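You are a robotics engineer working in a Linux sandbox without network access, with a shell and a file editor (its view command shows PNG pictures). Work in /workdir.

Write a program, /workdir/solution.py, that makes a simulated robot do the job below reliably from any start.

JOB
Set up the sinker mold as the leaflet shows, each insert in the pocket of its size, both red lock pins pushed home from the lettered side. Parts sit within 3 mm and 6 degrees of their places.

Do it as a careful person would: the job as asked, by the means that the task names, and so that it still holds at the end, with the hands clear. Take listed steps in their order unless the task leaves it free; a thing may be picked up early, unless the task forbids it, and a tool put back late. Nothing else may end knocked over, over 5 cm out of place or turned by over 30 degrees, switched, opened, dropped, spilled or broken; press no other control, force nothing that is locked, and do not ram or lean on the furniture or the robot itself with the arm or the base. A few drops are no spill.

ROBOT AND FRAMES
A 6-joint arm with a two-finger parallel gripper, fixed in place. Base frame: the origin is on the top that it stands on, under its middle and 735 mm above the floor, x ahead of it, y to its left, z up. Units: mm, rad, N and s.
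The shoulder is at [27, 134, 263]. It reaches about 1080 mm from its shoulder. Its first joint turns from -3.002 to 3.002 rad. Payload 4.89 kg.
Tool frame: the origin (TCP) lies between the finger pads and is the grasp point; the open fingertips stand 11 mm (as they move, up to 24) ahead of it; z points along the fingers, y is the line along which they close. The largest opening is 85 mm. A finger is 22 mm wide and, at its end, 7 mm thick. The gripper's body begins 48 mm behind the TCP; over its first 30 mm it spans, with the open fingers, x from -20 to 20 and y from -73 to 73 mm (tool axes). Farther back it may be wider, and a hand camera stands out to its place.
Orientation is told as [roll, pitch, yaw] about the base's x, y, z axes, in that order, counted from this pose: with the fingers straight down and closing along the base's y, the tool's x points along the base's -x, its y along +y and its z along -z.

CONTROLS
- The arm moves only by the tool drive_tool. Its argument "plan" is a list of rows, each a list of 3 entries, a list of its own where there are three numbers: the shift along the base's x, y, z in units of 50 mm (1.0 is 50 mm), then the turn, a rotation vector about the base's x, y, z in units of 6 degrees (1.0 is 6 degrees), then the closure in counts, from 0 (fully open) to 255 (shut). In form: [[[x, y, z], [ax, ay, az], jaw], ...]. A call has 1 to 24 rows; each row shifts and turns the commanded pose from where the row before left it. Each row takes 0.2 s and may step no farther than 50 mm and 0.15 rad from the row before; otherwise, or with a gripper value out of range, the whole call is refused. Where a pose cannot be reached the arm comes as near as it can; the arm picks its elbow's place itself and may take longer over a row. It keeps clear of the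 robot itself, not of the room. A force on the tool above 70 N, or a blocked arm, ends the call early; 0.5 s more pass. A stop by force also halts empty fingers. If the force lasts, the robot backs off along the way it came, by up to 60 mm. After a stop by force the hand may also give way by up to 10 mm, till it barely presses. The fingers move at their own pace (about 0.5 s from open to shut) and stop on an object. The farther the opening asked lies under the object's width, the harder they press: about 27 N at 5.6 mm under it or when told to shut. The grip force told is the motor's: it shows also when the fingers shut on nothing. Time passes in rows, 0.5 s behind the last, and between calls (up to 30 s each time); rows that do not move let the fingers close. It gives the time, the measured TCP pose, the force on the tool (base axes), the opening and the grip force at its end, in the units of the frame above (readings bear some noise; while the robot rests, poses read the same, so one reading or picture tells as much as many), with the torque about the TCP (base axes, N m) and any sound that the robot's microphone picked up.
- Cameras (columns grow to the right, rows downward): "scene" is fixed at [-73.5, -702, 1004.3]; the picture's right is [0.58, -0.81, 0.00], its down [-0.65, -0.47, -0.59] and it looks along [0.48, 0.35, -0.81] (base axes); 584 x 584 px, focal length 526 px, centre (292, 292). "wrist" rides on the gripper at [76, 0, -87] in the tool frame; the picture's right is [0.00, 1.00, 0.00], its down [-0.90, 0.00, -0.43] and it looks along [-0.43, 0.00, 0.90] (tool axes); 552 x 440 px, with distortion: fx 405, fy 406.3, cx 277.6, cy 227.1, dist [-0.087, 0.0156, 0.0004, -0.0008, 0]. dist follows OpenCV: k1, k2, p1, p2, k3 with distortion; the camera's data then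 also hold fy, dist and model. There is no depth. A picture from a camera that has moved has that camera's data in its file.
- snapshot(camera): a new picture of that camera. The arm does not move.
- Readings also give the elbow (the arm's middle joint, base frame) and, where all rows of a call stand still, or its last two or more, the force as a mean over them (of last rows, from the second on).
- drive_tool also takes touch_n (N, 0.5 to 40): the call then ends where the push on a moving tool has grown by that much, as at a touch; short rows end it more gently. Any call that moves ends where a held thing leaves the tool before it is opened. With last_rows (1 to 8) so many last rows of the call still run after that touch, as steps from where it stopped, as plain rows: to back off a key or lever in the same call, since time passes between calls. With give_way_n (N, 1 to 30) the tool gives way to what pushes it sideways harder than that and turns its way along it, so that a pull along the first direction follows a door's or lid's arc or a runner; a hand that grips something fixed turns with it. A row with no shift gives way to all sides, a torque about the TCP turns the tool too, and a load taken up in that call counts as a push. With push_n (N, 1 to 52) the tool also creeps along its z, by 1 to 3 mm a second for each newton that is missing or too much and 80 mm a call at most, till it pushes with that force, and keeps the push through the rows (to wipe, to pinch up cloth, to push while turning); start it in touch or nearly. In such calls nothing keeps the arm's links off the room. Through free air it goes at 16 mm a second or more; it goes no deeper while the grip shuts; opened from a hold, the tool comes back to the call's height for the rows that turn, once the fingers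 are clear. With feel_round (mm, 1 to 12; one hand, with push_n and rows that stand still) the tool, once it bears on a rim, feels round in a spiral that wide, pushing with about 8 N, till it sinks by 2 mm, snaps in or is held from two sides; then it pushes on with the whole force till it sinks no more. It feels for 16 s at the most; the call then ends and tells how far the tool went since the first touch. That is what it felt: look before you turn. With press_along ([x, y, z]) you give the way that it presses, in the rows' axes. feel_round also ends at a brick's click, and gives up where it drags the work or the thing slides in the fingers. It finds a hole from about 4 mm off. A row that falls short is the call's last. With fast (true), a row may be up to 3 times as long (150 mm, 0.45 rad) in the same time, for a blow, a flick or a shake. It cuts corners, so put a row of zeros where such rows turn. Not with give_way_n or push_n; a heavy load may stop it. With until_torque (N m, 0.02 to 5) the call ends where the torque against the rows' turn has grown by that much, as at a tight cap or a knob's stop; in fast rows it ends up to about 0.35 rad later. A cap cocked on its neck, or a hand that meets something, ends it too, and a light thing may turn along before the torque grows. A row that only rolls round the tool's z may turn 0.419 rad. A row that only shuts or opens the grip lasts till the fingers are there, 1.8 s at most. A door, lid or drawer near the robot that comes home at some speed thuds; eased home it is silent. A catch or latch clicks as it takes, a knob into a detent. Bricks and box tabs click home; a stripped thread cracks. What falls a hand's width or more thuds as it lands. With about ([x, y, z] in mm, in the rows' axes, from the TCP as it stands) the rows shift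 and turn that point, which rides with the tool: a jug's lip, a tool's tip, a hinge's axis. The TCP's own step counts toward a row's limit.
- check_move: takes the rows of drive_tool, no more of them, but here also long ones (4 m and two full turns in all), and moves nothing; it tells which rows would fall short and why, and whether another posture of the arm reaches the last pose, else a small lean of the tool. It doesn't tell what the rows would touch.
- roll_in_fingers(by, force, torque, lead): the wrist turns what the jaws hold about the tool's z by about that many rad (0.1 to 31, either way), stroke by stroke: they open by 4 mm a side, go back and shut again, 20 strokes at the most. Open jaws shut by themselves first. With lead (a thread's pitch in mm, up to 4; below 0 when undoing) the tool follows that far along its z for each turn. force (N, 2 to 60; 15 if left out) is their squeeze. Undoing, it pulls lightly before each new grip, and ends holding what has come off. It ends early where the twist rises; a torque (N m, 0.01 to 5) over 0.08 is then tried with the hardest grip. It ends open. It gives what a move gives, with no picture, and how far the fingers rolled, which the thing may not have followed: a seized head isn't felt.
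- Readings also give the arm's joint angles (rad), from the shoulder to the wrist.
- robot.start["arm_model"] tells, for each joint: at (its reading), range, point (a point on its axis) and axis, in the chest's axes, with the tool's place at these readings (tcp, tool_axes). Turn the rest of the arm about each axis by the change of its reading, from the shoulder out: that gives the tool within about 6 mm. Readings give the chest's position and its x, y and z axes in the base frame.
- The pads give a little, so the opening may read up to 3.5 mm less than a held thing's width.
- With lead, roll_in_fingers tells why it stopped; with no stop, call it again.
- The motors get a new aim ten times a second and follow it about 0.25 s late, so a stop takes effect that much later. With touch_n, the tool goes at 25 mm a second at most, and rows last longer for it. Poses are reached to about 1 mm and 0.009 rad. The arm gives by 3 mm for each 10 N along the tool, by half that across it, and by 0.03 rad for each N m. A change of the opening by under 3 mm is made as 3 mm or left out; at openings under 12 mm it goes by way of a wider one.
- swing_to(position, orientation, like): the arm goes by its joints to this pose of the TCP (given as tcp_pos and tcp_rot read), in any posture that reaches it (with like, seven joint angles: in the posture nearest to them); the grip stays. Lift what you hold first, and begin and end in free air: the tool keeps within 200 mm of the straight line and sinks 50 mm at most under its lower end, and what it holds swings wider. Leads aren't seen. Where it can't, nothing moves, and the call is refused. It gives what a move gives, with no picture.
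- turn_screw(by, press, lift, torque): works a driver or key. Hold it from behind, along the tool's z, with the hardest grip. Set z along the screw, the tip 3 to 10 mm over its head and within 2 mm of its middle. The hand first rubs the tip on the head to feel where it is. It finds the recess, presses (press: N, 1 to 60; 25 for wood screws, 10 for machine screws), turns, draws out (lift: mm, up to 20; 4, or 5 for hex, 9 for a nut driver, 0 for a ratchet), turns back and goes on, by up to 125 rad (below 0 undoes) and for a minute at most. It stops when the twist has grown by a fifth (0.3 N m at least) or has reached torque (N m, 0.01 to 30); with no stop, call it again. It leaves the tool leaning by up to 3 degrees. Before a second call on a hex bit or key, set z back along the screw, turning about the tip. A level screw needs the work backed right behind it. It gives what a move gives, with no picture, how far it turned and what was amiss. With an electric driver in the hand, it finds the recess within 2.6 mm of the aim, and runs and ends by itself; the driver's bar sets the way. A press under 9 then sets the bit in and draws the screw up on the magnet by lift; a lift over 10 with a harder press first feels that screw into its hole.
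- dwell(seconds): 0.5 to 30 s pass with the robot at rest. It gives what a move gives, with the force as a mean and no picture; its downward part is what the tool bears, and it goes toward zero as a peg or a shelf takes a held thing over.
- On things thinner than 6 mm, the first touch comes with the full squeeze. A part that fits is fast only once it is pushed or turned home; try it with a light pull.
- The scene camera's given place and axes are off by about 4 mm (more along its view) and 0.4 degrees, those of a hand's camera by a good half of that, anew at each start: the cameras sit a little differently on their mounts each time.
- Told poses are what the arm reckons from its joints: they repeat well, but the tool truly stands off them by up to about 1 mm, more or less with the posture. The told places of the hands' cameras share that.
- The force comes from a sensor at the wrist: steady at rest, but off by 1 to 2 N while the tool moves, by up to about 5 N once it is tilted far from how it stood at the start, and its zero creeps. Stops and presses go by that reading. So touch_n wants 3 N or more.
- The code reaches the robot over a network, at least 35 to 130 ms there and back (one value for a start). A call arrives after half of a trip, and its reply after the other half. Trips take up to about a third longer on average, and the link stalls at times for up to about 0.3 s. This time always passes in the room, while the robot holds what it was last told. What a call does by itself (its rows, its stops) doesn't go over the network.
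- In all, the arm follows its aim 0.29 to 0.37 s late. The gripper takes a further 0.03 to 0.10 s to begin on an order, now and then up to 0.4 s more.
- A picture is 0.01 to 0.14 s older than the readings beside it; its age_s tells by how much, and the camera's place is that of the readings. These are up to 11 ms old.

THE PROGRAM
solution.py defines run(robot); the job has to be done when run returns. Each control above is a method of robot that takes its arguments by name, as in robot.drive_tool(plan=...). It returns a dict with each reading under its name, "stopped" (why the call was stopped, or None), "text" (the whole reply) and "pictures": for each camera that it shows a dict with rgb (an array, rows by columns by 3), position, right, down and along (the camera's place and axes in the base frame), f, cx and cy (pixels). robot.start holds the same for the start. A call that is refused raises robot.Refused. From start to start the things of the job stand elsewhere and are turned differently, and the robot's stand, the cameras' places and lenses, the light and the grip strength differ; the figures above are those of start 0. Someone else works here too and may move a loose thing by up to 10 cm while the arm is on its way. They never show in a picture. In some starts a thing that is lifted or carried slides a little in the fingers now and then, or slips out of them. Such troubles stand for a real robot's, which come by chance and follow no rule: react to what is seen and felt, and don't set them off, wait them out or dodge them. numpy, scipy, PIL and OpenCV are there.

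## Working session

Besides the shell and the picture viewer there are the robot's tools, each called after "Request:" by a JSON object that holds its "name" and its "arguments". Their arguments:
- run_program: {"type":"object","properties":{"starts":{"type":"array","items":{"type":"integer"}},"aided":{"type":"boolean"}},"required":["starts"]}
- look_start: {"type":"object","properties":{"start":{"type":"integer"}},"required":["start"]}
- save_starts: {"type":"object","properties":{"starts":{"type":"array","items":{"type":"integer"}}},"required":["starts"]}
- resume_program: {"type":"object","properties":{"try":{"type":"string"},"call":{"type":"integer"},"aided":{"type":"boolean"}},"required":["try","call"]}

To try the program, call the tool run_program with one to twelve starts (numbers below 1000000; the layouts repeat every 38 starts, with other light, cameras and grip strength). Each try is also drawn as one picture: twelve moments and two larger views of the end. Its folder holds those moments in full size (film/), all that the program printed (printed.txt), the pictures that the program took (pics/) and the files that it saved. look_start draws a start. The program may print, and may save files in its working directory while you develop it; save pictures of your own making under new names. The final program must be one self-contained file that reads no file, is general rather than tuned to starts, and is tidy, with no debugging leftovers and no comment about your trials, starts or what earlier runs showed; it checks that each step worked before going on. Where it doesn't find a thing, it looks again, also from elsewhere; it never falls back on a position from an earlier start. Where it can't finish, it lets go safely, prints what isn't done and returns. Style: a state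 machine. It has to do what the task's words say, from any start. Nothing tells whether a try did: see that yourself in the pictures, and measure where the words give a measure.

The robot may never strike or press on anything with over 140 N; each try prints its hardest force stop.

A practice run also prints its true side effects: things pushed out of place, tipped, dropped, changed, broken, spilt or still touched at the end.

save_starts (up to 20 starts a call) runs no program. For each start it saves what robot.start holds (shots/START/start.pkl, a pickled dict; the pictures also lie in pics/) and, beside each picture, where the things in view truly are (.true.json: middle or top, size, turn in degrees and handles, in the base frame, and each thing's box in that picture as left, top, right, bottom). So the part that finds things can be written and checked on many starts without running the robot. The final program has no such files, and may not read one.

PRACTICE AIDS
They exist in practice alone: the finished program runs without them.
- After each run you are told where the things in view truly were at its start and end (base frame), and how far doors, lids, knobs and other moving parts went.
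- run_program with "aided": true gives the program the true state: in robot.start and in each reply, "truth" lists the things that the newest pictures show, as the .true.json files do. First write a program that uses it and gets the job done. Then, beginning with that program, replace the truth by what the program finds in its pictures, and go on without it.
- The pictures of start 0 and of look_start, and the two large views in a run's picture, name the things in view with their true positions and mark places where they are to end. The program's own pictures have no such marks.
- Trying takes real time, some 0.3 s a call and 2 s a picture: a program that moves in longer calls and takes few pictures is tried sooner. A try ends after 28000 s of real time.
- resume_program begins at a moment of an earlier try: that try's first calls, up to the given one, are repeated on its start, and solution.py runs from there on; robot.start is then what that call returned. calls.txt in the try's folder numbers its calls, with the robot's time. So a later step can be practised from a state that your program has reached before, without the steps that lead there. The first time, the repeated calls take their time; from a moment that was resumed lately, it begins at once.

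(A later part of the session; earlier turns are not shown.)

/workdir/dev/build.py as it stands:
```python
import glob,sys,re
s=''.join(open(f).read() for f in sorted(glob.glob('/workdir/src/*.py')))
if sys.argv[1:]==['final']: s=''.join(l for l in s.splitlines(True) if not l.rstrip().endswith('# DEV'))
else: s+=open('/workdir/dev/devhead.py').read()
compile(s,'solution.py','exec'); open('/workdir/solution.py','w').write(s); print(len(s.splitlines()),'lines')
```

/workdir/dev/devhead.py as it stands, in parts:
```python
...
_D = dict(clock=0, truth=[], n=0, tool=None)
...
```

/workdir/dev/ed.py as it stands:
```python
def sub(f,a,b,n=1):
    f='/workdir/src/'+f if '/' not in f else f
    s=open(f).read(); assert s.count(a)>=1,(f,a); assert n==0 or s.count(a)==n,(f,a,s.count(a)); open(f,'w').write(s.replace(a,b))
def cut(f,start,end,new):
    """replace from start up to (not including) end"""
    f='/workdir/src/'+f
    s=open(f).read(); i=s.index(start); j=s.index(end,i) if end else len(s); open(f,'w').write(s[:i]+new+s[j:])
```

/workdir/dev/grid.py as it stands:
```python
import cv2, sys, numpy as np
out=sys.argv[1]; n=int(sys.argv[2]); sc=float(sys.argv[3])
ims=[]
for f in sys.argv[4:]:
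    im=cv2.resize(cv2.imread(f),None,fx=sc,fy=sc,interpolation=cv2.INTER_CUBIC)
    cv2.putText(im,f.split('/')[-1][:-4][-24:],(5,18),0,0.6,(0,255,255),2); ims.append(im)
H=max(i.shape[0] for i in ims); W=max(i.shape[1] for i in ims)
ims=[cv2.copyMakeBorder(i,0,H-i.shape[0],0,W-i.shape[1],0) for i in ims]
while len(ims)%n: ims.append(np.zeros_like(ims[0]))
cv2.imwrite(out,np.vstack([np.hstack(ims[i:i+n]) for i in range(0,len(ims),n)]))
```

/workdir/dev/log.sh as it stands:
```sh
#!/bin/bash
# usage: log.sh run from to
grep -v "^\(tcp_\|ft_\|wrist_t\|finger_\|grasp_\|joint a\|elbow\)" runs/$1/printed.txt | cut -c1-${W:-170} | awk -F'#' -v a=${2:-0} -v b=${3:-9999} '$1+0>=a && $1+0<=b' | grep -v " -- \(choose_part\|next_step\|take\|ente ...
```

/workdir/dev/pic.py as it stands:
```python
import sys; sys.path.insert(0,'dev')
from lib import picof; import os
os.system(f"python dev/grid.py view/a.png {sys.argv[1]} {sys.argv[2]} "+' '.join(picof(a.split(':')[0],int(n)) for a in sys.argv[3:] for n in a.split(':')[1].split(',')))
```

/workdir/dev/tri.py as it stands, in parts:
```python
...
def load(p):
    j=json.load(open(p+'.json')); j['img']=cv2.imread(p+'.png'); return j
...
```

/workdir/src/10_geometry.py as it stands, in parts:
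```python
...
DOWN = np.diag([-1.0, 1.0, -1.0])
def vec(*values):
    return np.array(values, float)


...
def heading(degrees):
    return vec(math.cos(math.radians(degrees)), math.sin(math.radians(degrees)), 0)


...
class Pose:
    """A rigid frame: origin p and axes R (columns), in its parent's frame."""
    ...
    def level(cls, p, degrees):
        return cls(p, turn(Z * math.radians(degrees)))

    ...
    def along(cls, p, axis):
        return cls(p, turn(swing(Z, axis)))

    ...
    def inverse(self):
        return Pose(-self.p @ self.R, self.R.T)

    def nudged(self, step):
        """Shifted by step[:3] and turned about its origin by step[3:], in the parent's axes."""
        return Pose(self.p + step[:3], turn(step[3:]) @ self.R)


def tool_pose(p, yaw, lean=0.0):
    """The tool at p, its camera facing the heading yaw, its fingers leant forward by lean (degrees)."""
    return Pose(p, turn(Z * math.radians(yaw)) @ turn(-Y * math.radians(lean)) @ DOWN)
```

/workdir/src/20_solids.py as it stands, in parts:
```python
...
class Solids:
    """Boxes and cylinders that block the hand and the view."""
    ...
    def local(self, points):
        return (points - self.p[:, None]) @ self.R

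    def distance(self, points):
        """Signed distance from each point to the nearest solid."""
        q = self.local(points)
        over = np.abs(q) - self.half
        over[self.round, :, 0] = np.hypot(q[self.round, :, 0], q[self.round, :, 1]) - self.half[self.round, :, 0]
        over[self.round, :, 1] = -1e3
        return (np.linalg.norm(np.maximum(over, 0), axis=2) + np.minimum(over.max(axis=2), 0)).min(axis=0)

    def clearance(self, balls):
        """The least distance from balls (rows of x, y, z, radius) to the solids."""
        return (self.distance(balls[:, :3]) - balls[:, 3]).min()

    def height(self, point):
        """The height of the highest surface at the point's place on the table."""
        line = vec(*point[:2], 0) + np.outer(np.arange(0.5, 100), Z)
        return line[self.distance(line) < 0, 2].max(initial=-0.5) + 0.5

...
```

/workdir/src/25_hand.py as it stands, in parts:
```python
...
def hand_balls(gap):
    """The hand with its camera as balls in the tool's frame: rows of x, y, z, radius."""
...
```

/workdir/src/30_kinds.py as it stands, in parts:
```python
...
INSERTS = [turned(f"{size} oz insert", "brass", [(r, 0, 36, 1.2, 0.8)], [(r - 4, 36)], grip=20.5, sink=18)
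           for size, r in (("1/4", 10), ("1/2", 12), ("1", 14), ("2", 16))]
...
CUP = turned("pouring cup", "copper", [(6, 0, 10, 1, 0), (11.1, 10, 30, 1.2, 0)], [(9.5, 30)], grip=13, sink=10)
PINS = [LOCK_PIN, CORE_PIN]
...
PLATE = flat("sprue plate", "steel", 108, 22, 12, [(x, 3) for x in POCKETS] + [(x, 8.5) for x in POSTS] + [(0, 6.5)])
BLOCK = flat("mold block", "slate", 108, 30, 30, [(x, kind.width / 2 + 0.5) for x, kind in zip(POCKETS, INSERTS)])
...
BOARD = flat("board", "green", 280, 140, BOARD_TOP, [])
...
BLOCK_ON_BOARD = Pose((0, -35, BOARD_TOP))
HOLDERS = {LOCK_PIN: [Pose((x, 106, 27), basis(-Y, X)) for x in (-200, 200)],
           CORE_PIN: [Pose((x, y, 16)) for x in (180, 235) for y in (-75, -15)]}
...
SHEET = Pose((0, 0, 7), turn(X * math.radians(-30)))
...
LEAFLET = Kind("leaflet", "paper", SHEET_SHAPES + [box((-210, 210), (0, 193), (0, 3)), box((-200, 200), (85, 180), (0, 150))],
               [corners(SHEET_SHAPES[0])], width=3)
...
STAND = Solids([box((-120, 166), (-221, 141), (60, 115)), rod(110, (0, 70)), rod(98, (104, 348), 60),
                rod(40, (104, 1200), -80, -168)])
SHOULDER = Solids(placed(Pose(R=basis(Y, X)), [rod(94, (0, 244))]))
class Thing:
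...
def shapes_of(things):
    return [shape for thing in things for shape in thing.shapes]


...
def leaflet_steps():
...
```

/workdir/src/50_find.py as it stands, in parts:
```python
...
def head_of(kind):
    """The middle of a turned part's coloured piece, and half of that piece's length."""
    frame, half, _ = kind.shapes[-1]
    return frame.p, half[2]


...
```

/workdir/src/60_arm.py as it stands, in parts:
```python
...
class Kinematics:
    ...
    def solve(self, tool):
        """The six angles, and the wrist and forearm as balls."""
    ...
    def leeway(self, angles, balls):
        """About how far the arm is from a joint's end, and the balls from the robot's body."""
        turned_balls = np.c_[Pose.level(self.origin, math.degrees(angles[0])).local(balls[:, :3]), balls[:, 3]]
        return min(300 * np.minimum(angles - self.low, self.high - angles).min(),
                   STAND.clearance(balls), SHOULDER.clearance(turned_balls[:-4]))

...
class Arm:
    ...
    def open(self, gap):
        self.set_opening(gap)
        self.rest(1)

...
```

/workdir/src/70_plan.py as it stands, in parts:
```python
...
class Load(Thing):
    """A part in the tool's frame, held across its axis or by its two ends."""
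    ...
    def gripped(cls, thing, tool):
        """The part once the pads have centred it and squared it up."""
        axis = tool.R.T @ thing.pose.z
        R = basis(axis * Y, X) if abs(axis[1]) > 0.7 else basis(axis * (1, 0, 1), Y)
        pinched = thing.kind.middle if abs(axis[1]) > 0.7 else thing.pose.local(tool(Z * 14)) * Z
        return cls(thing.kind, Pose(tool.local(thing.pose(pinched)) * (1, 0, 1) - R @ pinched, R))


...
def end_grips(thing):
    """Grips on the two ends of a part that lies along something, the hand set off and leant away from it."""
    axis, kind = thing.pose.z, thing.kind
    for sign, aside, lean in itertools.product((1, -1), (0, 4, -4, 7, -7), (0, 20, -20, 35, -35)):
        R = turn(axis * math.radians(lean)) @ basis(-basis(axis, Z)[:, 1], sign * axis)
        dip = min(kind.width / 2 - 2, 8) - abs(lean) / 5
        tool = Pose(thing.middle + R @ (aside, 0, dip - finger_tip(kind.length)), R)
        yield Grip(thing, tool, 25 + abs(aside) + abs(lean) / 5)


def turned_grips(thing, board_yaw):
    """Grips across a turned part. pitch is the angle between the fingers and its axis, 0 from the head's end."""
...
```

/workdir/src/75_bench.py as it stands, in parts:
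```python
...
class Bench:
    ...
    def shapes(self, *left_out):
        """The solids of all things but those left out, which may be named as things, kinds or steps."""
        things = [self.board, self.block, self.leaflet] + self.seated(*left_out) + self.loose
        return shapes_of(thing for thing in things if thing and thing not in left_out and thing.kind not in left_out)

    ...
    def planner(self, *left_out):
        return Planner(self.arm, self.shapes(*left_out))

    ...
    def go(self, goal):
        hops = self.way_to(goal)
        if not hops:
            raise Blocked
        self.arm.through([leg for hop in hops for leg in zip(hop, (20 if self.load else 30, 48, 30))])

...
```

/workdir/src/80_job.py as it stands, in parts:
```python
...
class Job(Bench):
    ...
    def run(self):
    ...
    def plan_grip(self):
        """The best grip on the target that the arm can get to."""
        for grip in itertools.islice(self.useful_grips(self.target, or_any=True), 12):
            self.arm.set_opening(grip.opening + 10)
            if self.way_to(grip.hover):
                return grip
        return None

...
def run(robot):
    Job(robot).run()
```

```bash
cd /workdir && cat > dev/mock.py <<'E'
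"""Dry run: kinematic robot, perception by truth.  usage: mock.py seed dropchance layouts..."""
import sys,pickle; sys.path.insert(0,'dev')
from lib import *
import lib
NAME={'quarter ounce insert':INSERTS[0],'half ounce insert':INSERTS[1],'one ounce insert':INSERTS[2],'two ounce insert':INSERTS[3],'pouring cup':CUP}
def world(s,rng):
    T={}
    for c in('scene','wrist'):
        for t in json.load(open(f'shots/{s}/pics/000_{c}.true.json'))['things']: T[t['name']]=t
    pl=T['sprue plate']; B=Pose.level([*pl['centre'][:2],0],pl['yaw'])@Pose((10,-85,0))
    W=dict(board=Thing(BOARD,B),block=Thing(BLOCK,B@BLOCK_ON_BOARD)); lf=T.get('mold leaflet')
    W['leaflet']=Thing(LEAFLET,Pose.level([*lf['centre'][:2],0],lf['yaw'])@Pose((0,-96.5,0)) if lf else B@Pose((0,188,0)))
    parts=[Thing(PLATE,B@Pose((-10,85,22)))]+[Thing(k,B@p) for k in PINS for p in HOLDERS[k]]
    for n,k in NAME.items():
        t=T.get(n,dict(centre=[183,-139,12],tilt=90,yaw=0))
        ax=Z if t['tilt']<20 else -Z if t['tilt']>140 else heading(rng.uniform(0,360))
        parts.append(Thing(k,Pose.along(vec(*t['centre'])-ax*k.length/2,ax)))
    W['parts']=parts; return W
class Fake:
    class Refused(Exception): pass
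    def __init__(r,s,rng,drop):
        r.start=pickle.load(open(f'shots/{s}/start.pkl','rb')); r.W=world(s,rng); r.rng=rng; r.drop=drop
        r.tool=Pose(r.start['tcp_pos'],Rotation.from_euler('xyz',r.start['tcp_rot']).as_matrix()@DOWN); r.gap=85; r.held=None; r.clock=0; r.calls=0; r.drops=0; r.minlee=99
    def drive_tool(r,plan,**k):
        stopped=None; r.calls+=1; assert 1<=len(plan)<=24
        for sh,ro,jaw in plan:
            assert np.linalg.norm(sh)<=1.0001 and np.linalg.norm(ro)*math.radians(6)<=0.1501,(sh,ro)
            r.tool=r.tool.nudged(np.r_[vec(*sh)*50,vec(*ro)*math.radians(6)]); want=85.2-jaw/3; r.clock+=.2
            if r.held:
                r.held[0].pose=r.tool@r.held[1].pose
                if want>r.held[1].width: r.settle(r.held[0]); r.held=None
                elif r.rng.random()<r.drop and r.held[0].kind not in (LEAFLET,PLATE) and r.tool.p[2]>110:
                    r.fall(r.held[0]); r.held=None; stopped='left'; r.gap=0; r.drops+=1; break
            elif want<1 and r.gap>2:
                P=r.W['parts']+[r.W['leaflet']]; c=r.tool(Z*12)
                t=min(P,key=lambda t:Solids(t.shapes).distance(c[None])[0])
                if Solids(t.shapes).distance(c[None])[0]<6:
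                    r.held=(t,Load.gripped(t,r.tool)) if t.kind is not LEAFLET else (t,type('L',(),dict(pose=r.tool.inverse()@t.pose,width=3)))
            r.gap=r.held[1].width-.5 if r.held else want
            j=r.job.arm.joints; a,b=j.solve(r.tool); h=hand_balls(round(r.gap,1)); r.minlee=min(r.minlee,j.leeway(a,np.vstack([np.c_[r.tool(h[:,:3]),h[:,3]],b])))
        r.clock+=.6; _D['clock']=r.clock; _D['n']=r.calls
        return dict(tcp_pos=r.tool.p,tcp_rot=Rotation.from_matrix(r.tool.R@DOWN).as_euler('xyz'),finger_gap=r.gap,ft_force=[0,0,0],stopped=stopped,text='')
    def settle(r,t):
        if t.kind is LEAFLET: return
        B=r.W['block'].pose
        for st in leaflet_steps():
            if st.kind is t.kind and np.linalg.norm((B@st.seat)(t.kind.middle)-t.middle)<8: t.pose=B@st.seat; return
        t.pose=t.pose+Z*((22 if t.kind is PLATE else 12)-t.pose(t.kind.points)[:,2].min())
    def fall(r,t):
        others=Solids(shapes_of([r.W['block'],r.W['leaflet']]+[p for p in r.W['parts'] if p is not t])+r.W['board'].shapes[1:])
        for i in range(500):
            c=np.r_[t.middle[:2]+r.rng.normal(0,50,2),0]; z=Solids(r.W['board'].shapes[:1]).height(c); ax=heading(r.rng.uniform(0,360))
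            pose=Pose.along(c+Z*(z+t.kind.width/2)-ax*head_of(t.kind)[0][2],ax); P=pose(t.kind.points)
            if others.distance(P).min()>0 and Solids(r.W['board'].shapes[:1]).distance(P).min()>-.5: t.pose=pose; return
class MJob(Job):
    def look(s,goal=None):
        if goal: s.go(goal)
        return 1
    def find_board(s):
        W=s.robot.W; s.board=W['board']; s.leaflet=Thing(LEAFLET,W['leaflet'].pose); return s.measure_leaflet
    def free_parts(s):
        B=s.block.pose
        return [t for t in s.robot.W['parts'] if not any(st.kind is t.kind and np.linalg.norm((B@st.seat)(t.kind.middle)-t.middle)<1 for st in leaflet_steps())]
    def take_stock(s,views,kinds,least=0): s.loose=[t for t in s.loose if t.kind not in kinds]+[Thing(t.kind,t.pose) for t in s.free_parts() if t.kind in kinds]
    def recognise(s,t,views): return t
    def measure_load(s,v): return True
    def track_mold(s,b,v): return True
    def standing_out(s,st,v): return 0 if any(st.kind is t.kind and np.linalg.norm((s.block.pose@st.seat)(t.kind.middle)-t.middle)<1 for t in s.robot.W['parts']) else None
def one(s,seed,drop,verbose):
    r=Fake(s,np.random.default_rng(seed*100+s),drop); W=r.W; log=[]
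    G=lib.__dict__
    G['dev']=(lambda *a: (log.append(a), verbose and print(f'{r.clock:.0f}',*a)))
    G['scan']=lambda v,p,a,sp:(W['leaflet'].pose,3); G['fit']=lambda t,*a,**k:t; G['support']=lambda *a:(1,100); G['find_flat']=lambda *a:W['block']
    j=MJob(r); r.job=j; t0=time.process_time(); j.run()
    n=lambda w:sum(a[:2]==('--',w) for a in log)
    print(f"  layout {s}: clock {r.clock:.0f} cpu {time.process_time()-t0:.0f} set_down {n('set_down')} make_room {n('make_room')} back_off {n('back_off')} slide {n('slide_leaflet')} drops {r.drops} leeway {r.minlee:.0f}",flush=True)
if __name__=='__main__':
    L=[int(a) for a in sys.argv[3:] if a!='v']
    for s in L or range(38): one(s,int(sys.argv[1]),float(sys.argv[2]),'v' in sys.argv)
E
OMP_NUM_THREADS=1 timeout 500 python dev/mock.py 0 0 1 0 18 4 2>&1 | tail -30
```

```text
Traceback (most recent call last):
  File "/workdir/dev/mock.py", line 79, in <module>
    for s in L or range(38): one(s,int(sys.argv[1]),float(sys.argv[2]),'v' in sys.argv)
                             ~~~^^^^^^^^^^^^^^^^^^^^^^^^^^^^^^^^^^^^^^^^^^^^^^^^^^^^^^^
  File "/workdir/dev/mock.py", line 74, in one
    j=MJob(r); r.job=j; t0=time.process_time(); j.run()
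                                                ~~~~~^^
  File "solution", line 1241, in run
  File "solution", line 1278, in measure_leaflet
  File "/workdir/dev/mock.py", line 57, in look
    if goal: s.go(goal)
             ~~~~^^^^^^
  File "solution", line 1083, in go
  File "solution", line 791, in through
  File "solution", line 761, in follow
  File "/workdir/dev/mock.py", line 41, in drive_tool
    r.clock+=.6; _D['clock']=r.clock; _D['n']=r.calls
                 ^^
NameError: name '_D' is not defined
```

```bash
cd /workdir && sed -i "s/_D\['clock'\]=r.clock; _D\['n'\]=r.calls/pass/" dev/mock.py && OMP_NUM_THREADS=1 timeout 500 python dev/mock.py 0 0 1 0 18 4 2>&1 | tail -30
```

```text
The mold is set up.
  layout 1: clock 336 cpu 5 set_down 0 make_room 0 back_off 0 slide 2 drops 0 leeway 53
The mold is set up.
  layout 0: clock 368 cpu 8 set_down 2 make_room 0 back_off 0 slide 2 drops 0 leeway 25
Not done (no headway in make_room): 1/2 oz insert, 1 oz insert, 2 oz insert, sprue plate, lock pin 1, lock pin 2, core pin 1, core pin 2, core pin 3, core pin 4, pouring cup.
  layout 18: clock 243 cpu 2 set_down 0 make_room 8 back_off 0 slide 2 drops 0 leeway -0
The mold is set up.
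  layout 4: clock 400 cpu 9 set_down 3 make_room 0 back_off 0 slide 2 drops 0 leeway 17
```

```bash
cd /workdir && (OMP_NUM_THREADS=1 nohup python dev/mock.py 0 0 > dev/mock0.txt 2>&1 &) ; python - <<'E'
import json
L=json.load(open('runs/010_start18/log.json'))
seen={}
for l in L:
    for t in l['truth']: seen.setdefault(t['name'],t)
for k,t in seen.items(): print(k,t['centre'],t['size'],t['yaw'],t['tilt'])
E
W=200 dev/log.sh 016_start18 | grep -n "1/2\|half" | head; OMP_NUM_THREADS=1 python dev/mock.py 0 0 18 v | head -40; cat runs/017_start1/reach.json | head -c 600; sed -n 1,40p dev/t21.py
```

```text
quarter ounce insert [205.0, -431.0, 30.0] [20.0, 20.0, 36.0] 104.0 0
one ounce insert [112.0, -477.0, 18.0] [28.0, 28.0, 36.0] 178.0 0
two ounce insert [423.0, -485.0, 16.0] [32.0, 32.0, 36.0] 1.0 90
sprue plate [335.0, -227.0, 28.0] [216.0, 44.0, 12.0] 0.0 0
lock pin [145.0, -235.0, 27.0] [16.0, 58.0, 16.0] 0.0 0
core pin [525.0, -386.0, 45.0] [14.0, 14.0, 58.0] 0.0 2
pouring cup [69.0, -287.0, 27.0] [23.0, 22.0, 30.0] 15.0 0
mold block [345.0, -347.0, 50.0] [216.0, 60.0, 76.0] 0.0 0
mold parts board [345.0, -312.0, 21.0] [560.0, 280.0, 42.0] 0.0 0
16:50#27   stock 1/2 oz insert [ 183.2 -138.9   12. ] tilt 90 yaw 2.4 0.81 
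33:86#41 target 1/2 oz insert
39:90#43 target 1/2 oz insert
47:92#45 target 1/2 oz insert
55:94#47 target 1/2 oz insert
63:96#49 target 1/2 oz insert
71:98#51 target 1/2 oz insert
79:100#53 target 1/2 oz insert
0 -- find_board
0 -- measure_leaflet
4   leaflet leaflet [ 375.7 -113.5  132.1] tilt 0 yaw 1.0 1.0  (1, 100)
4 -- slide_leaflet
16 leaflet load [0. 0. 0.] 2.5
20 -- measure_leaflet
25   leaflet leaflet [ 506.7 -111.2  132.1] tilt 0 yaw 1.0 1.0  (1, 100)
25 -- survey
35   block mold block [ 345. -347.   27.] tilt 0 yaw 0.0 1.0 
44   block mold block [ 345. -347.   27.] tilt 0 yaw 0.0 1.0  (1, 100) [0. 0. 0. 0. 0. 0. 0.]
44   board board [ 345. -312.    6.] tilt 0 yaw 0.0 1.0  (1, 100)
44 -- next_step
44 -- choose_part
44 target 1/4 oz insert
44 -- approach
44 grip [ 205.   -431.     56.52] [ 0. -0. -1.] [ 0.87 -0.5   0.  ] 36 [ 0.    0.   44.52]
46 -- take
49 held 19.5 [-0.    0.   -0.02] [0. 0. 0.]
49 -- align
57 -- enter
65 push True 24.49999999999997 21.5 [0. 0. 0.]
65 entered 1/4 oz insert -2.9999999999999716 [-0.  0. -3.]
65 -- release
68 -- check_seat
68 -- next_step
68 -- choose_part
68 target 1/2 oz insert
68 -- inspect
82 -- approach
82 -- make_room
82 -- choose_part
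82 -- search_part
89 -- choose_part
89 target 1/2 oz insert
89 -- inspect
98 -- approach
98 -- make_room
98 -- choose_part
98 -- search_part
103 -- choose_part
[{"z": 170, "yaw": 162.16693067733672, "lean": -18, "az": -84.14244260084028, "text": "would fall short: row 5, 6, 7, 8, 9, 10, 11, 12, 13, 14, 15, 16, 17, 18, 19, 20, 21, 22 (row 5: the arm would meet the robot's body; short by 18.0 mm and 0.0 rad; no clear posture reaches the last pose from here)"}, {"z": 400, "yaw": -67.74067727622524, "lean": -45, "az": -53.43409061301668, "text": "every row is in reach"}, {"z": 130, "yaw": -32.688310907101936, "lean": 45, "az": -39.54469435596346, "text": "would fall short: row 6, 7, 8, 9, 10, 11, 12, 13, 14, 15, 16, 17, 18, 19, 20, 21, 22 (row 6: the armimport sys,re,pickle; sys.path.insert(0,'dev')
from lib import *
K=Kinematics(pickle.load(open('shots/1/start.pkl','rb')))
D=json.load(open('runs/017_start1/reach.json')); R=np.r_[560,np.linspace(440,100,18)]
ok=[];bad=[];why=collections.Counter()
for d in D:
    m=re.search(r'\(row (\d+): ([^;]*); short by ([\d.]+) mm',d['text'])
    f=int(m.group(1))-4 if m else 99
    why[m.group(2) if m else d['text'][:30]]+=1
    if f<1: continue
    P=[tool_pose(vec(60,0,d['z'])+heading(d['az'])*r,d['yaw'],d['lean']) for r in R]
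    ok+=[(p,d) for p in P[:f]]
    if m: bad.append((P[f],d,m.group(2),float(m.group(3)),R[f]))
if __name__=='__main__':
    print(why,len(ok),len(bad),K.origin,K.offset,K.upper,K.fore,K.wrist,K.hand)
    for p,d,w,s,r in sorted(bad,key=lambda b:(b[2],b[1]['lean'],b[1]['z']))[::5]:
        a,_=K.solve(p); fr=Pose.level(K.origin,math.degrees(a[0]))
        print(w[-22:],d['z'],d['lean'],f'r{r:.0f} s{s:.0f}',np.degrees(a).round(),'tcp',fr.local(p.p).round(),'cam',fr.local(p((76,0,-87))).round(),K.reaches(a))Traceback (most recent call last):
  File "<stdin>", line 6, in <module>
KeyError: 'size'
```

```bash
cd /workdir && python dev/pic.py 2 1 016_start18:19,21,42,44 2>&1 | tail -3; W=220 dev/log.sh 016_start18 80 104; grep -n "snapshot" runs/016_start18/calls.txt | head -20
```

```text
    return [p for p in sorted(glob.glob(f'runs/{run}/pics/*.png')) if '/000_' not in p][calls.index(n)]
                                                                                        ~~~~~~~~~~~^^^
ValueError: 42 is not in list
84#38 push False 21.40 21.50 [-0.1   0.05  0.63]
84#38 entered 1/4 oz insert 0.10 [0.21 0.08 0.04]
86#41 seated? 1/4 oz insert 0.82 91 [-0.03  0.22  0.6 ] 0.18
86#41 target 1/2 oz insert
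86#41 -- inspect
89#42 not arrived [ 13.46 -27.32  -0.91  -0.    -0.    -0.  ] clock: 88.7
89#42 BLOCKED through:760 < go:1018 < look:1022 < look_at:1032 < inspect:1281 < run:1151 
89#42 -- back_off
90#43 target 1/2 oz insert
90#43 -- inspect
91#44 not arrived [ 11.73 -22.97  29.78   0.     0.    -0.  ] clock: 91.0
91#44 BLOCKED through:760 < go:1018 < look:1022 < look_at:1032 < inspect:1281 < run:1151 
91#44 -- back_off
92#45 not arrived [  0.    0.2 -27.9   0.    0.    0. ] clock: 91.9
92#45 target 1/2 oz insert
92#45 -- inspect
93#46 not arrived [ 11.7 -22.8  31.9   0.   -0.   -0. ] clock: 92.9
93#46 BLOCKED through:760 < go:1018 < look:1022 < look_at:1032 < inspect:1281 < run:1151 
93#46 -- back_off
94#47 not arrived [  0.   0. -30.   0.   0.   0.] clock: 93.8
94#47 target 1/2 oz insert
94#47 -- inspect
95#48 not arrived [ 11.7 -22.8  31.9   0.   -0.   -0. ] clock: 94.8
95#48 BLOCKED through:760 < go:1018 < look:1022 < look_at:1032 < inspect:1281 < run:1151 
95#48 -- back_off
96#49 not arrived [  0.   0. -30.   0.   0.   0.] clock: 95.7
96#49 target 1/2 oz insert
96#49 -- inspect
97#50 not arrived [ 11.7 -22.8  31.9   0.   -0.   -0. ] clock: 96.7
97#50 BLOCKED through:760 < go:1018 < look:1022 < look_at:1032 < inspect:1281 < run:1151 
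97#50 -- back_off
98#51 not arrived [  0.   0. -30.   0.   0.   0.] clock: 97.6
98#51 target 1/2 oz insert
98#51 -- inspect
99#52 not arrived [ 11.7 -22.8  31.9   0.   -0.   -0. ] clock: 98.6
99#52 BLOCKED through:760 < go:1018 < look:1022 < look_at:1032 < inspect:1281 < run:1151 
99#52 -- back_off
100#53 not arrived [  0.   0. -30.   0.   0.   0.] clock: 99.5
100#53 target 1/2 oz insert
100#53 -- inspect
100#54 not arrived [ 11.7 -22.8  31.9   0.   -0.   -0. ] clock: 100.5
100#54 BLOCKED through:760 < go:1018 < look:1022 < look_at:1032 < inspect:1281 < run:1151 
100#54 -- back_off
100#54 -- give_up
100#54 -- measure_leaflet
101#55 not arrived [-381.2   -94.   -305.2     0.      0.     -1.55] clock: 101.4
101#55 BLOCKED through:760 < go:1018 < look:1022 < measure_leaflet:1186 < run:1151 
101#55 -- back_off
102#56 not arrived [  0.   0. -30.   0.   0.   0.] clock: 102.4
102#56 -- give_up
102#56 -- measure_leaflet
103#57 not arrived [-381.2   -94.   -305.2     0.      0.     -1.55] clock: 103.4
103#57 BLOCKED through:760 < go:1018 < look:1022 < measure_leaflet:1186 < run:1151 
103#57 -- back_off
104#58 not arrived [  0.   0. -30.   0.   0.   0.] clock: 104.3
104#58 -- give_up
104#58 -- measure_leaflet
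1:1 0.1 s snapshot
3:3 4.7 s snapshot
5:5 10.5 s snapshot
13:13 28.0 s snapshot
15:15 33.4 s snapshot
17:17 35.7 s snapshot
19:19 37.9 s snapshot
21:21 40.0 s snapshot
23:23 43.3 s snapshot
25:25 46.6 s snapshot
27:27 49.9 s snapshot
29:29 62.1 s snapshot
35:35 75.3 s snapshot
41:41 86.3 s snapshot
```

View /workdir/shots/18/pics/000_scene.png

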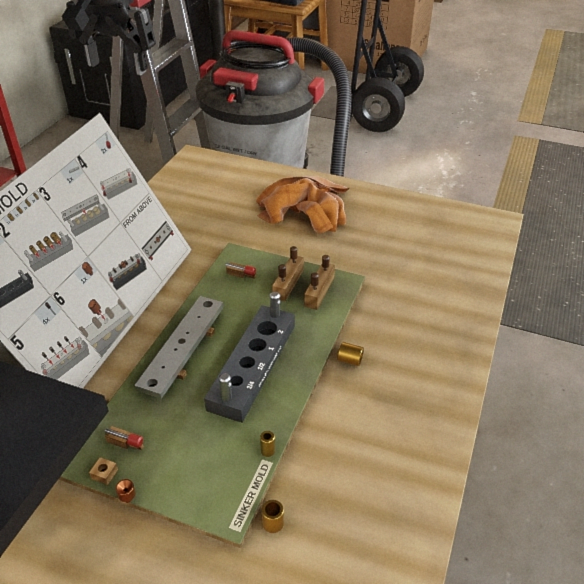

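```bash
cd /workdir && python dev/pic.py 2 1 016_start18:19,21 2>&1 | tail -3; cat dev/mock0.txt
```

```text
The mold is set up.
  layout 0: clock 368 cpu 7 set_down 2 make_room 0 back_off 0 slide 2 drops 0 leeway 25
The mold is set up.
  layout 1: clock 336 cpu 5 set_down 0 make_room 0 back_off 0 slide 2 drops 0 leeway 53
The mold is set up.
  layout 2: clock 383 cpu 9 set_down 2 make_room 0 back_off 0 slide 2 drops 0 leeway 8
```

View /workdir/view/a.png

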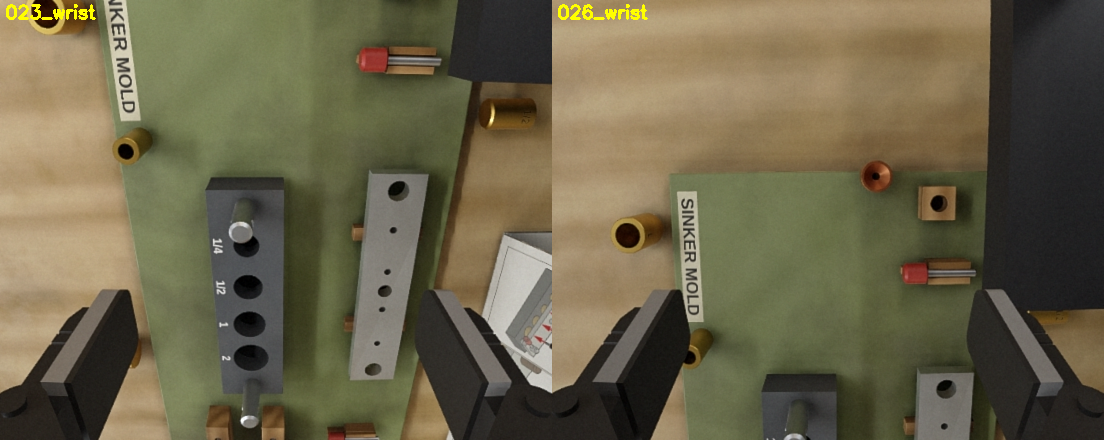

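```bash
cd /workdir && cat > dev/t24.py <<'E'
import sys; sys.path.insert(0,'dev')
from mock import *
def setup(s):
    r=Fake(s,np.random.default_rng(0),0); j=MJob(r); r.job=j; W=r.W
    j.board,j.block=W['board'],W['block']; L=W['leaflet'].pose
    while np.hypot(*((L@SHEET)((-210,0,297))[:2]-(60,0)))<236: L=L+L.x
    j.leaflet=Thing(LEAFLET,L); j.loose=list(W['parts']); j.arm.aim=tool_pose(j.board.pose((0,0,200)),j.board.pose.yaw)
    return j
def why(pl,tool,gap):
    j=pl.joints; a,w=j.solve(tool); h=hand_balls(round(gap,1)); balls=np.vstack([np.c_[tool(h[:,:3]),h[:,3]],w])
    tb=np.c_[Pose.level(j.origin,math.degrees(a[0])).local(balls[:,:3]),balls[:,3]]
    return f"room {pl.solids.clearance(balls):.0f} joint {300*np.minimum(a-j.low,j.high-a).min():.0f}({np.minimum(a-j.low,j.high-a).argmin()}) stand {STAND.clearance(balls):.0f} sh {SHOULDER.clearance(tb[:-4]):.0f}"
if __name__=='__main__':
    j=setup(18); j.todo=j.todo[1:]
    for ax in (Y,-Y):
        p=[t for t in j.loose if t.kind is INSERTS[1]][0]; p.pose=Pose.along(vec(183,-139,12)-ax*18,ax); j.target=p
        g=j.plan_grip(); print(ax,g and (g.tool.z,g.tool.x,g.load.by_ends,g.opening))
    pl=j.planner(p)
    for g in turned_grips(p,0):
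        if abs(g.load.middle[0])<1 or not g.load.by_ends: print(g.load.by_ends,g.tool.z,g.tool.x,why(pl,g.tool,g.load.width+8),'|',why(pl,g.tool+Z*60,g.load.width+8))
E
python dev/t24.py
```

```text
[0. 1. 0.] (array([-0.57,  0.  , -0.82]), array([-0.82, -0.  ,  0.57]), np.True_, np.float64(44.0))
[-0. -1. -0.] (array([-0.57, -0.  , -0.82]), array([-0.82,  0.  ,  0.57]), np.True_, np.float64(44.0))
True [ 0. -0. -1.] [1. 0. 0.] room 4 joint -135(2) stand -127 sh -123 | room 53 joint -89(2) stand -77 sh -80
True [ 0.34 -0.   -0.94] [0.94 0.   0.34] room 4 joint -310(1) stand -110 sh -102 | room 54 joint -215(0) stand -60 sh -106
True [-0.34 -0.   -0.94] [ 0.94 -0.   -0.34] room 4 joint -53(2) stand -39 sh -35 | room 54 joint -38(2) stand -39 sh -16
True [ 0.57 -0.   -0.82] [0.82 0.   0.57] room -4 joint -354(0) stand -119 sh -110 | room 27 joint -354(0) stand -61 sh -114
True [-0.57 -0.   -0.82] [ 0.82 -0.   -0.57] room 4 joint -1(2) stand 29 sh 33 | room 54 joint 8(2) stand 8 sh 44
True [ 0. -0. -1.] [-1.  0.  0.] room 4 joint -135(2) stand -127 sh -123 | room 53 joint -89(2) stand -77 sh -80
True [ 0.34 -0.   -0.94] [-0.94 -0.   -0.34] room 4 joint -310(1) stand -110 sh -102 | room 54 joint -215(0) stand -60 sh -106
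True [-0.34 -0.   -0.94] [-0.94  0.    0.34] room 4 joint -53(2) stand -39 sh -35 | room 54 joint -38(2) stand -39 sh -16
True [ 0.57 -0.   -0.82] [-0.82 -0.   -0.57] room -4 joint -354(0) stand -119 sh -110 | room 27 joint -354(0) stand -61 sh -114
True [-0.57 -0.   -0.82] [-0.82  0.    0.57] room 4 joint -1(2) stand 18 sh 33 | room 54 joint 8(2) stand 8 sh 44
False [-0.    0.87 -0.5 ] [-0.   -0.5  -0.87] room -30 joint -37(5) stand -17 sh 159 | room 21 joint -37(5) stand -29 sh 126
False [-0.    0.87 -0.5 ] [-0.   -0.5  -0.87] room -29 joint -37(5) stand -16 sh 159 | room 21 joint -37(5) stand -30 sh 127
False [-0.    0.87 -0.5 ] [0.   0.5  0.87] room 1 joint 69(0) stand -17 sh 111 | room 54 joint 69(0) stand -29 sh 85
False [-0.    0.87 -0.5 ] [0.   0.5  0.87] room 0 joint 69(0) stand -16 sh 112 | room 53 joint 69(0) stand -30 sh 86
False [-0.    0.71 -0.71] [-0.   -0.71 -0.71] room 2 joint -34(5) stand -33 sh 95 | room 49 joint -34(5) stand -27 sh 103
False [-0.    0.71 -0.71] [-0.   -0.71 -0.71] room 1 joint -34(5) stand -32 sh 95 | room 48 joint -34(5) stand -27 sh 103
False [-0.    0.71 -0.71] [0.   0.71 0.71] room 3 joint 47(2) stand -33 sh 75 | room 59 joint 54(2) stand -27 sh 48
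False [-0.    0.71 -0.71] [0.   0.71 0.71] room 2 joint 47(2) stand -32 sh 76 | room 58 joint 53(2) stand -27 sh 48
False [-0.    0.5  -0.87] [-0.   -0.87 -0.5 ] room 1 joint -31(5) stand -43 sh 28 | room 55 joint -31(5) stand -24 sh 45
False [-0.    0.5  -0.87] [-0.   -0.87 -0.5 ] room 0 joint -31(5) stand -42 sh 28 | room 54 joint -31(5) stand -25 sh 45
False [-0.    0.5  -0.87] [0.   0.87 0.5 ] room 1 joint -4(2) stand -43 sh 28 | room 55 joint 9(2) stand -24 sh 16
False [-0.    0.5  -0.87] [0.   0.87 0.5 ] room 0 joint -4(2) stand -42 sh 28 | room 54 joint 9(2) stand -25 sh 17
False [-0.  0. -1.] [-0. -1.  0.] room 3 joint -135(2) stand -127 sh -123 | room 55 joint -89(2) stand -78 sh -81
False [-0.  0. -1.] [-0. -1.  0.] room 2 joint -135(2) stand -127 sh -123 | room 54 joint -90(2) stand -79 sh -82
False [-0.  0. -1.] [0. 1. 0.] room 3 joint -135(2) stand -127 sh -123 | room 55 joint -89(2) stand -78 sh -81
False [-0.  0. -1.] [0. 1. 0.] room 2 joint -135(2) stand -127 sh -123 | room 54 joint -90(2) stand -79 sh -82
False [ 0.   -0.71 -0.71] [ 0.   -0.71  0.71] room 2 joint -876(1) stand -83 sh -87 | room 10 joint -779(1) stand -83 sh -147
False [ 0.   -0.71 -0.71] [ 0.   -0.71  0.71] room 2 joint -877(1) stand -82 sh -86 | room 10 joint -781(1) stand -83 sh -146
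False [ 0.   -0.71 -0.71] [ 0.    0.71 -0.71] room 2 joint -876(1) stand -83 sh -87 | room 10 joint -779(1) stand -83 sh -147
False [ 0.   -0.71 -0.71] [ 0.    0.71 -0.71] room 2 joint -877(1) stand -82 sh -86 | room 10 joint -781(1) stand -83 sh -146
```

```bash
cd /workdir && python - <<'E'
import sys; sys.path.insert(0,'dev')
from ed import *
sub('70_plan.py','(0, 20, -20, 35, -35)','(0, 20, -20, 35, -35, 45, -45)')
sub('70_plan.py','dip = min(kind.width / 2 - 2, 8) - abs(lean) / 5','dip = min(kind.width / 2 - 2, 8) - min(abs(lean), 35) / 5')
sub('/workdir/dev/mock.py',"        parts.append(Thing(k,Pose.along(vec(*t['centre'])","        if n not in T: ax=Y\n        parts.append(Thing(k,Pose.along(vec(*t['centre'])")
E
python dev/t24.py | head -2; OMP_NUM_THREADS=1 python dev/mock.py 0 0 18; cat dev/mock0.txt | grep -v "^The mold is set up.$"; python dev/build.py
```

```text
[0. 1. 0.] (array([-0.71,  0.  , -0.71]), array([-0.71, -0.  ,  0.71]), np.True_, np.float64(44.0))
[-0. -1. -0.] (array([-0.71, -0.  , -0.71]), array([-0.71,  0.  ,  0.71]), np.True_, np.float64(44.0))
The mold is set up.
  layout 18: clock 437 cpu 14 set_down 4 make_room 0 back_off 0 slide 2 drops 0 leeway 3
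  layout 0: clock 368 cpu 7 set_down 2 make_room 0 back_off 0 slide 2 drops 0 leeway 25
  layout 1: clock 336 cpu 5 set_down 0 make_room 0 back_off 0 slide 2 drops 0 leeway 53
  layout 2: clock 383 cpu 9 set_down 2 make_room 0 back_off 0 slide 2 drops 0 leeway 8
  layout 3: clock 319 cpu 6 set_down 1 make_room 0 back_off 0 slide 0 drops 0 leeway 3
  layout 4: clock 400 cpu 9 set_down 3 make_room 0 back_off 0 slide 2 drops 0 leeway 17
  layout 5: clock 372 cpu 9 set_down 3 make_room 0 back_off 0 slide 0 drops 0 leeway 4
  layout 6: clock 428 cpu 10 set_down 3 make_room 0 back_off 0 slide 2 drops 0 leeway 2
  layout 7: clock 379 cpu 8 set_down 2 make_room 0 back_off 0 slide 2 drops 0 leeway 17
  layout 8: clock 351 cpu 6 set_down 1 make_room 0 back_off 0 slide 2 drops 0 leeway 17
  layout 9: clock 350 cpu 6 set_down 1 make_room 0 back_off 0 slide 2 drops 0 leeway 17
  layout 10: clock 360 cpu 6 set_down 1 make_room 0 back_off 0 slide 2 drops 0 leeway 53
1642 lines
```

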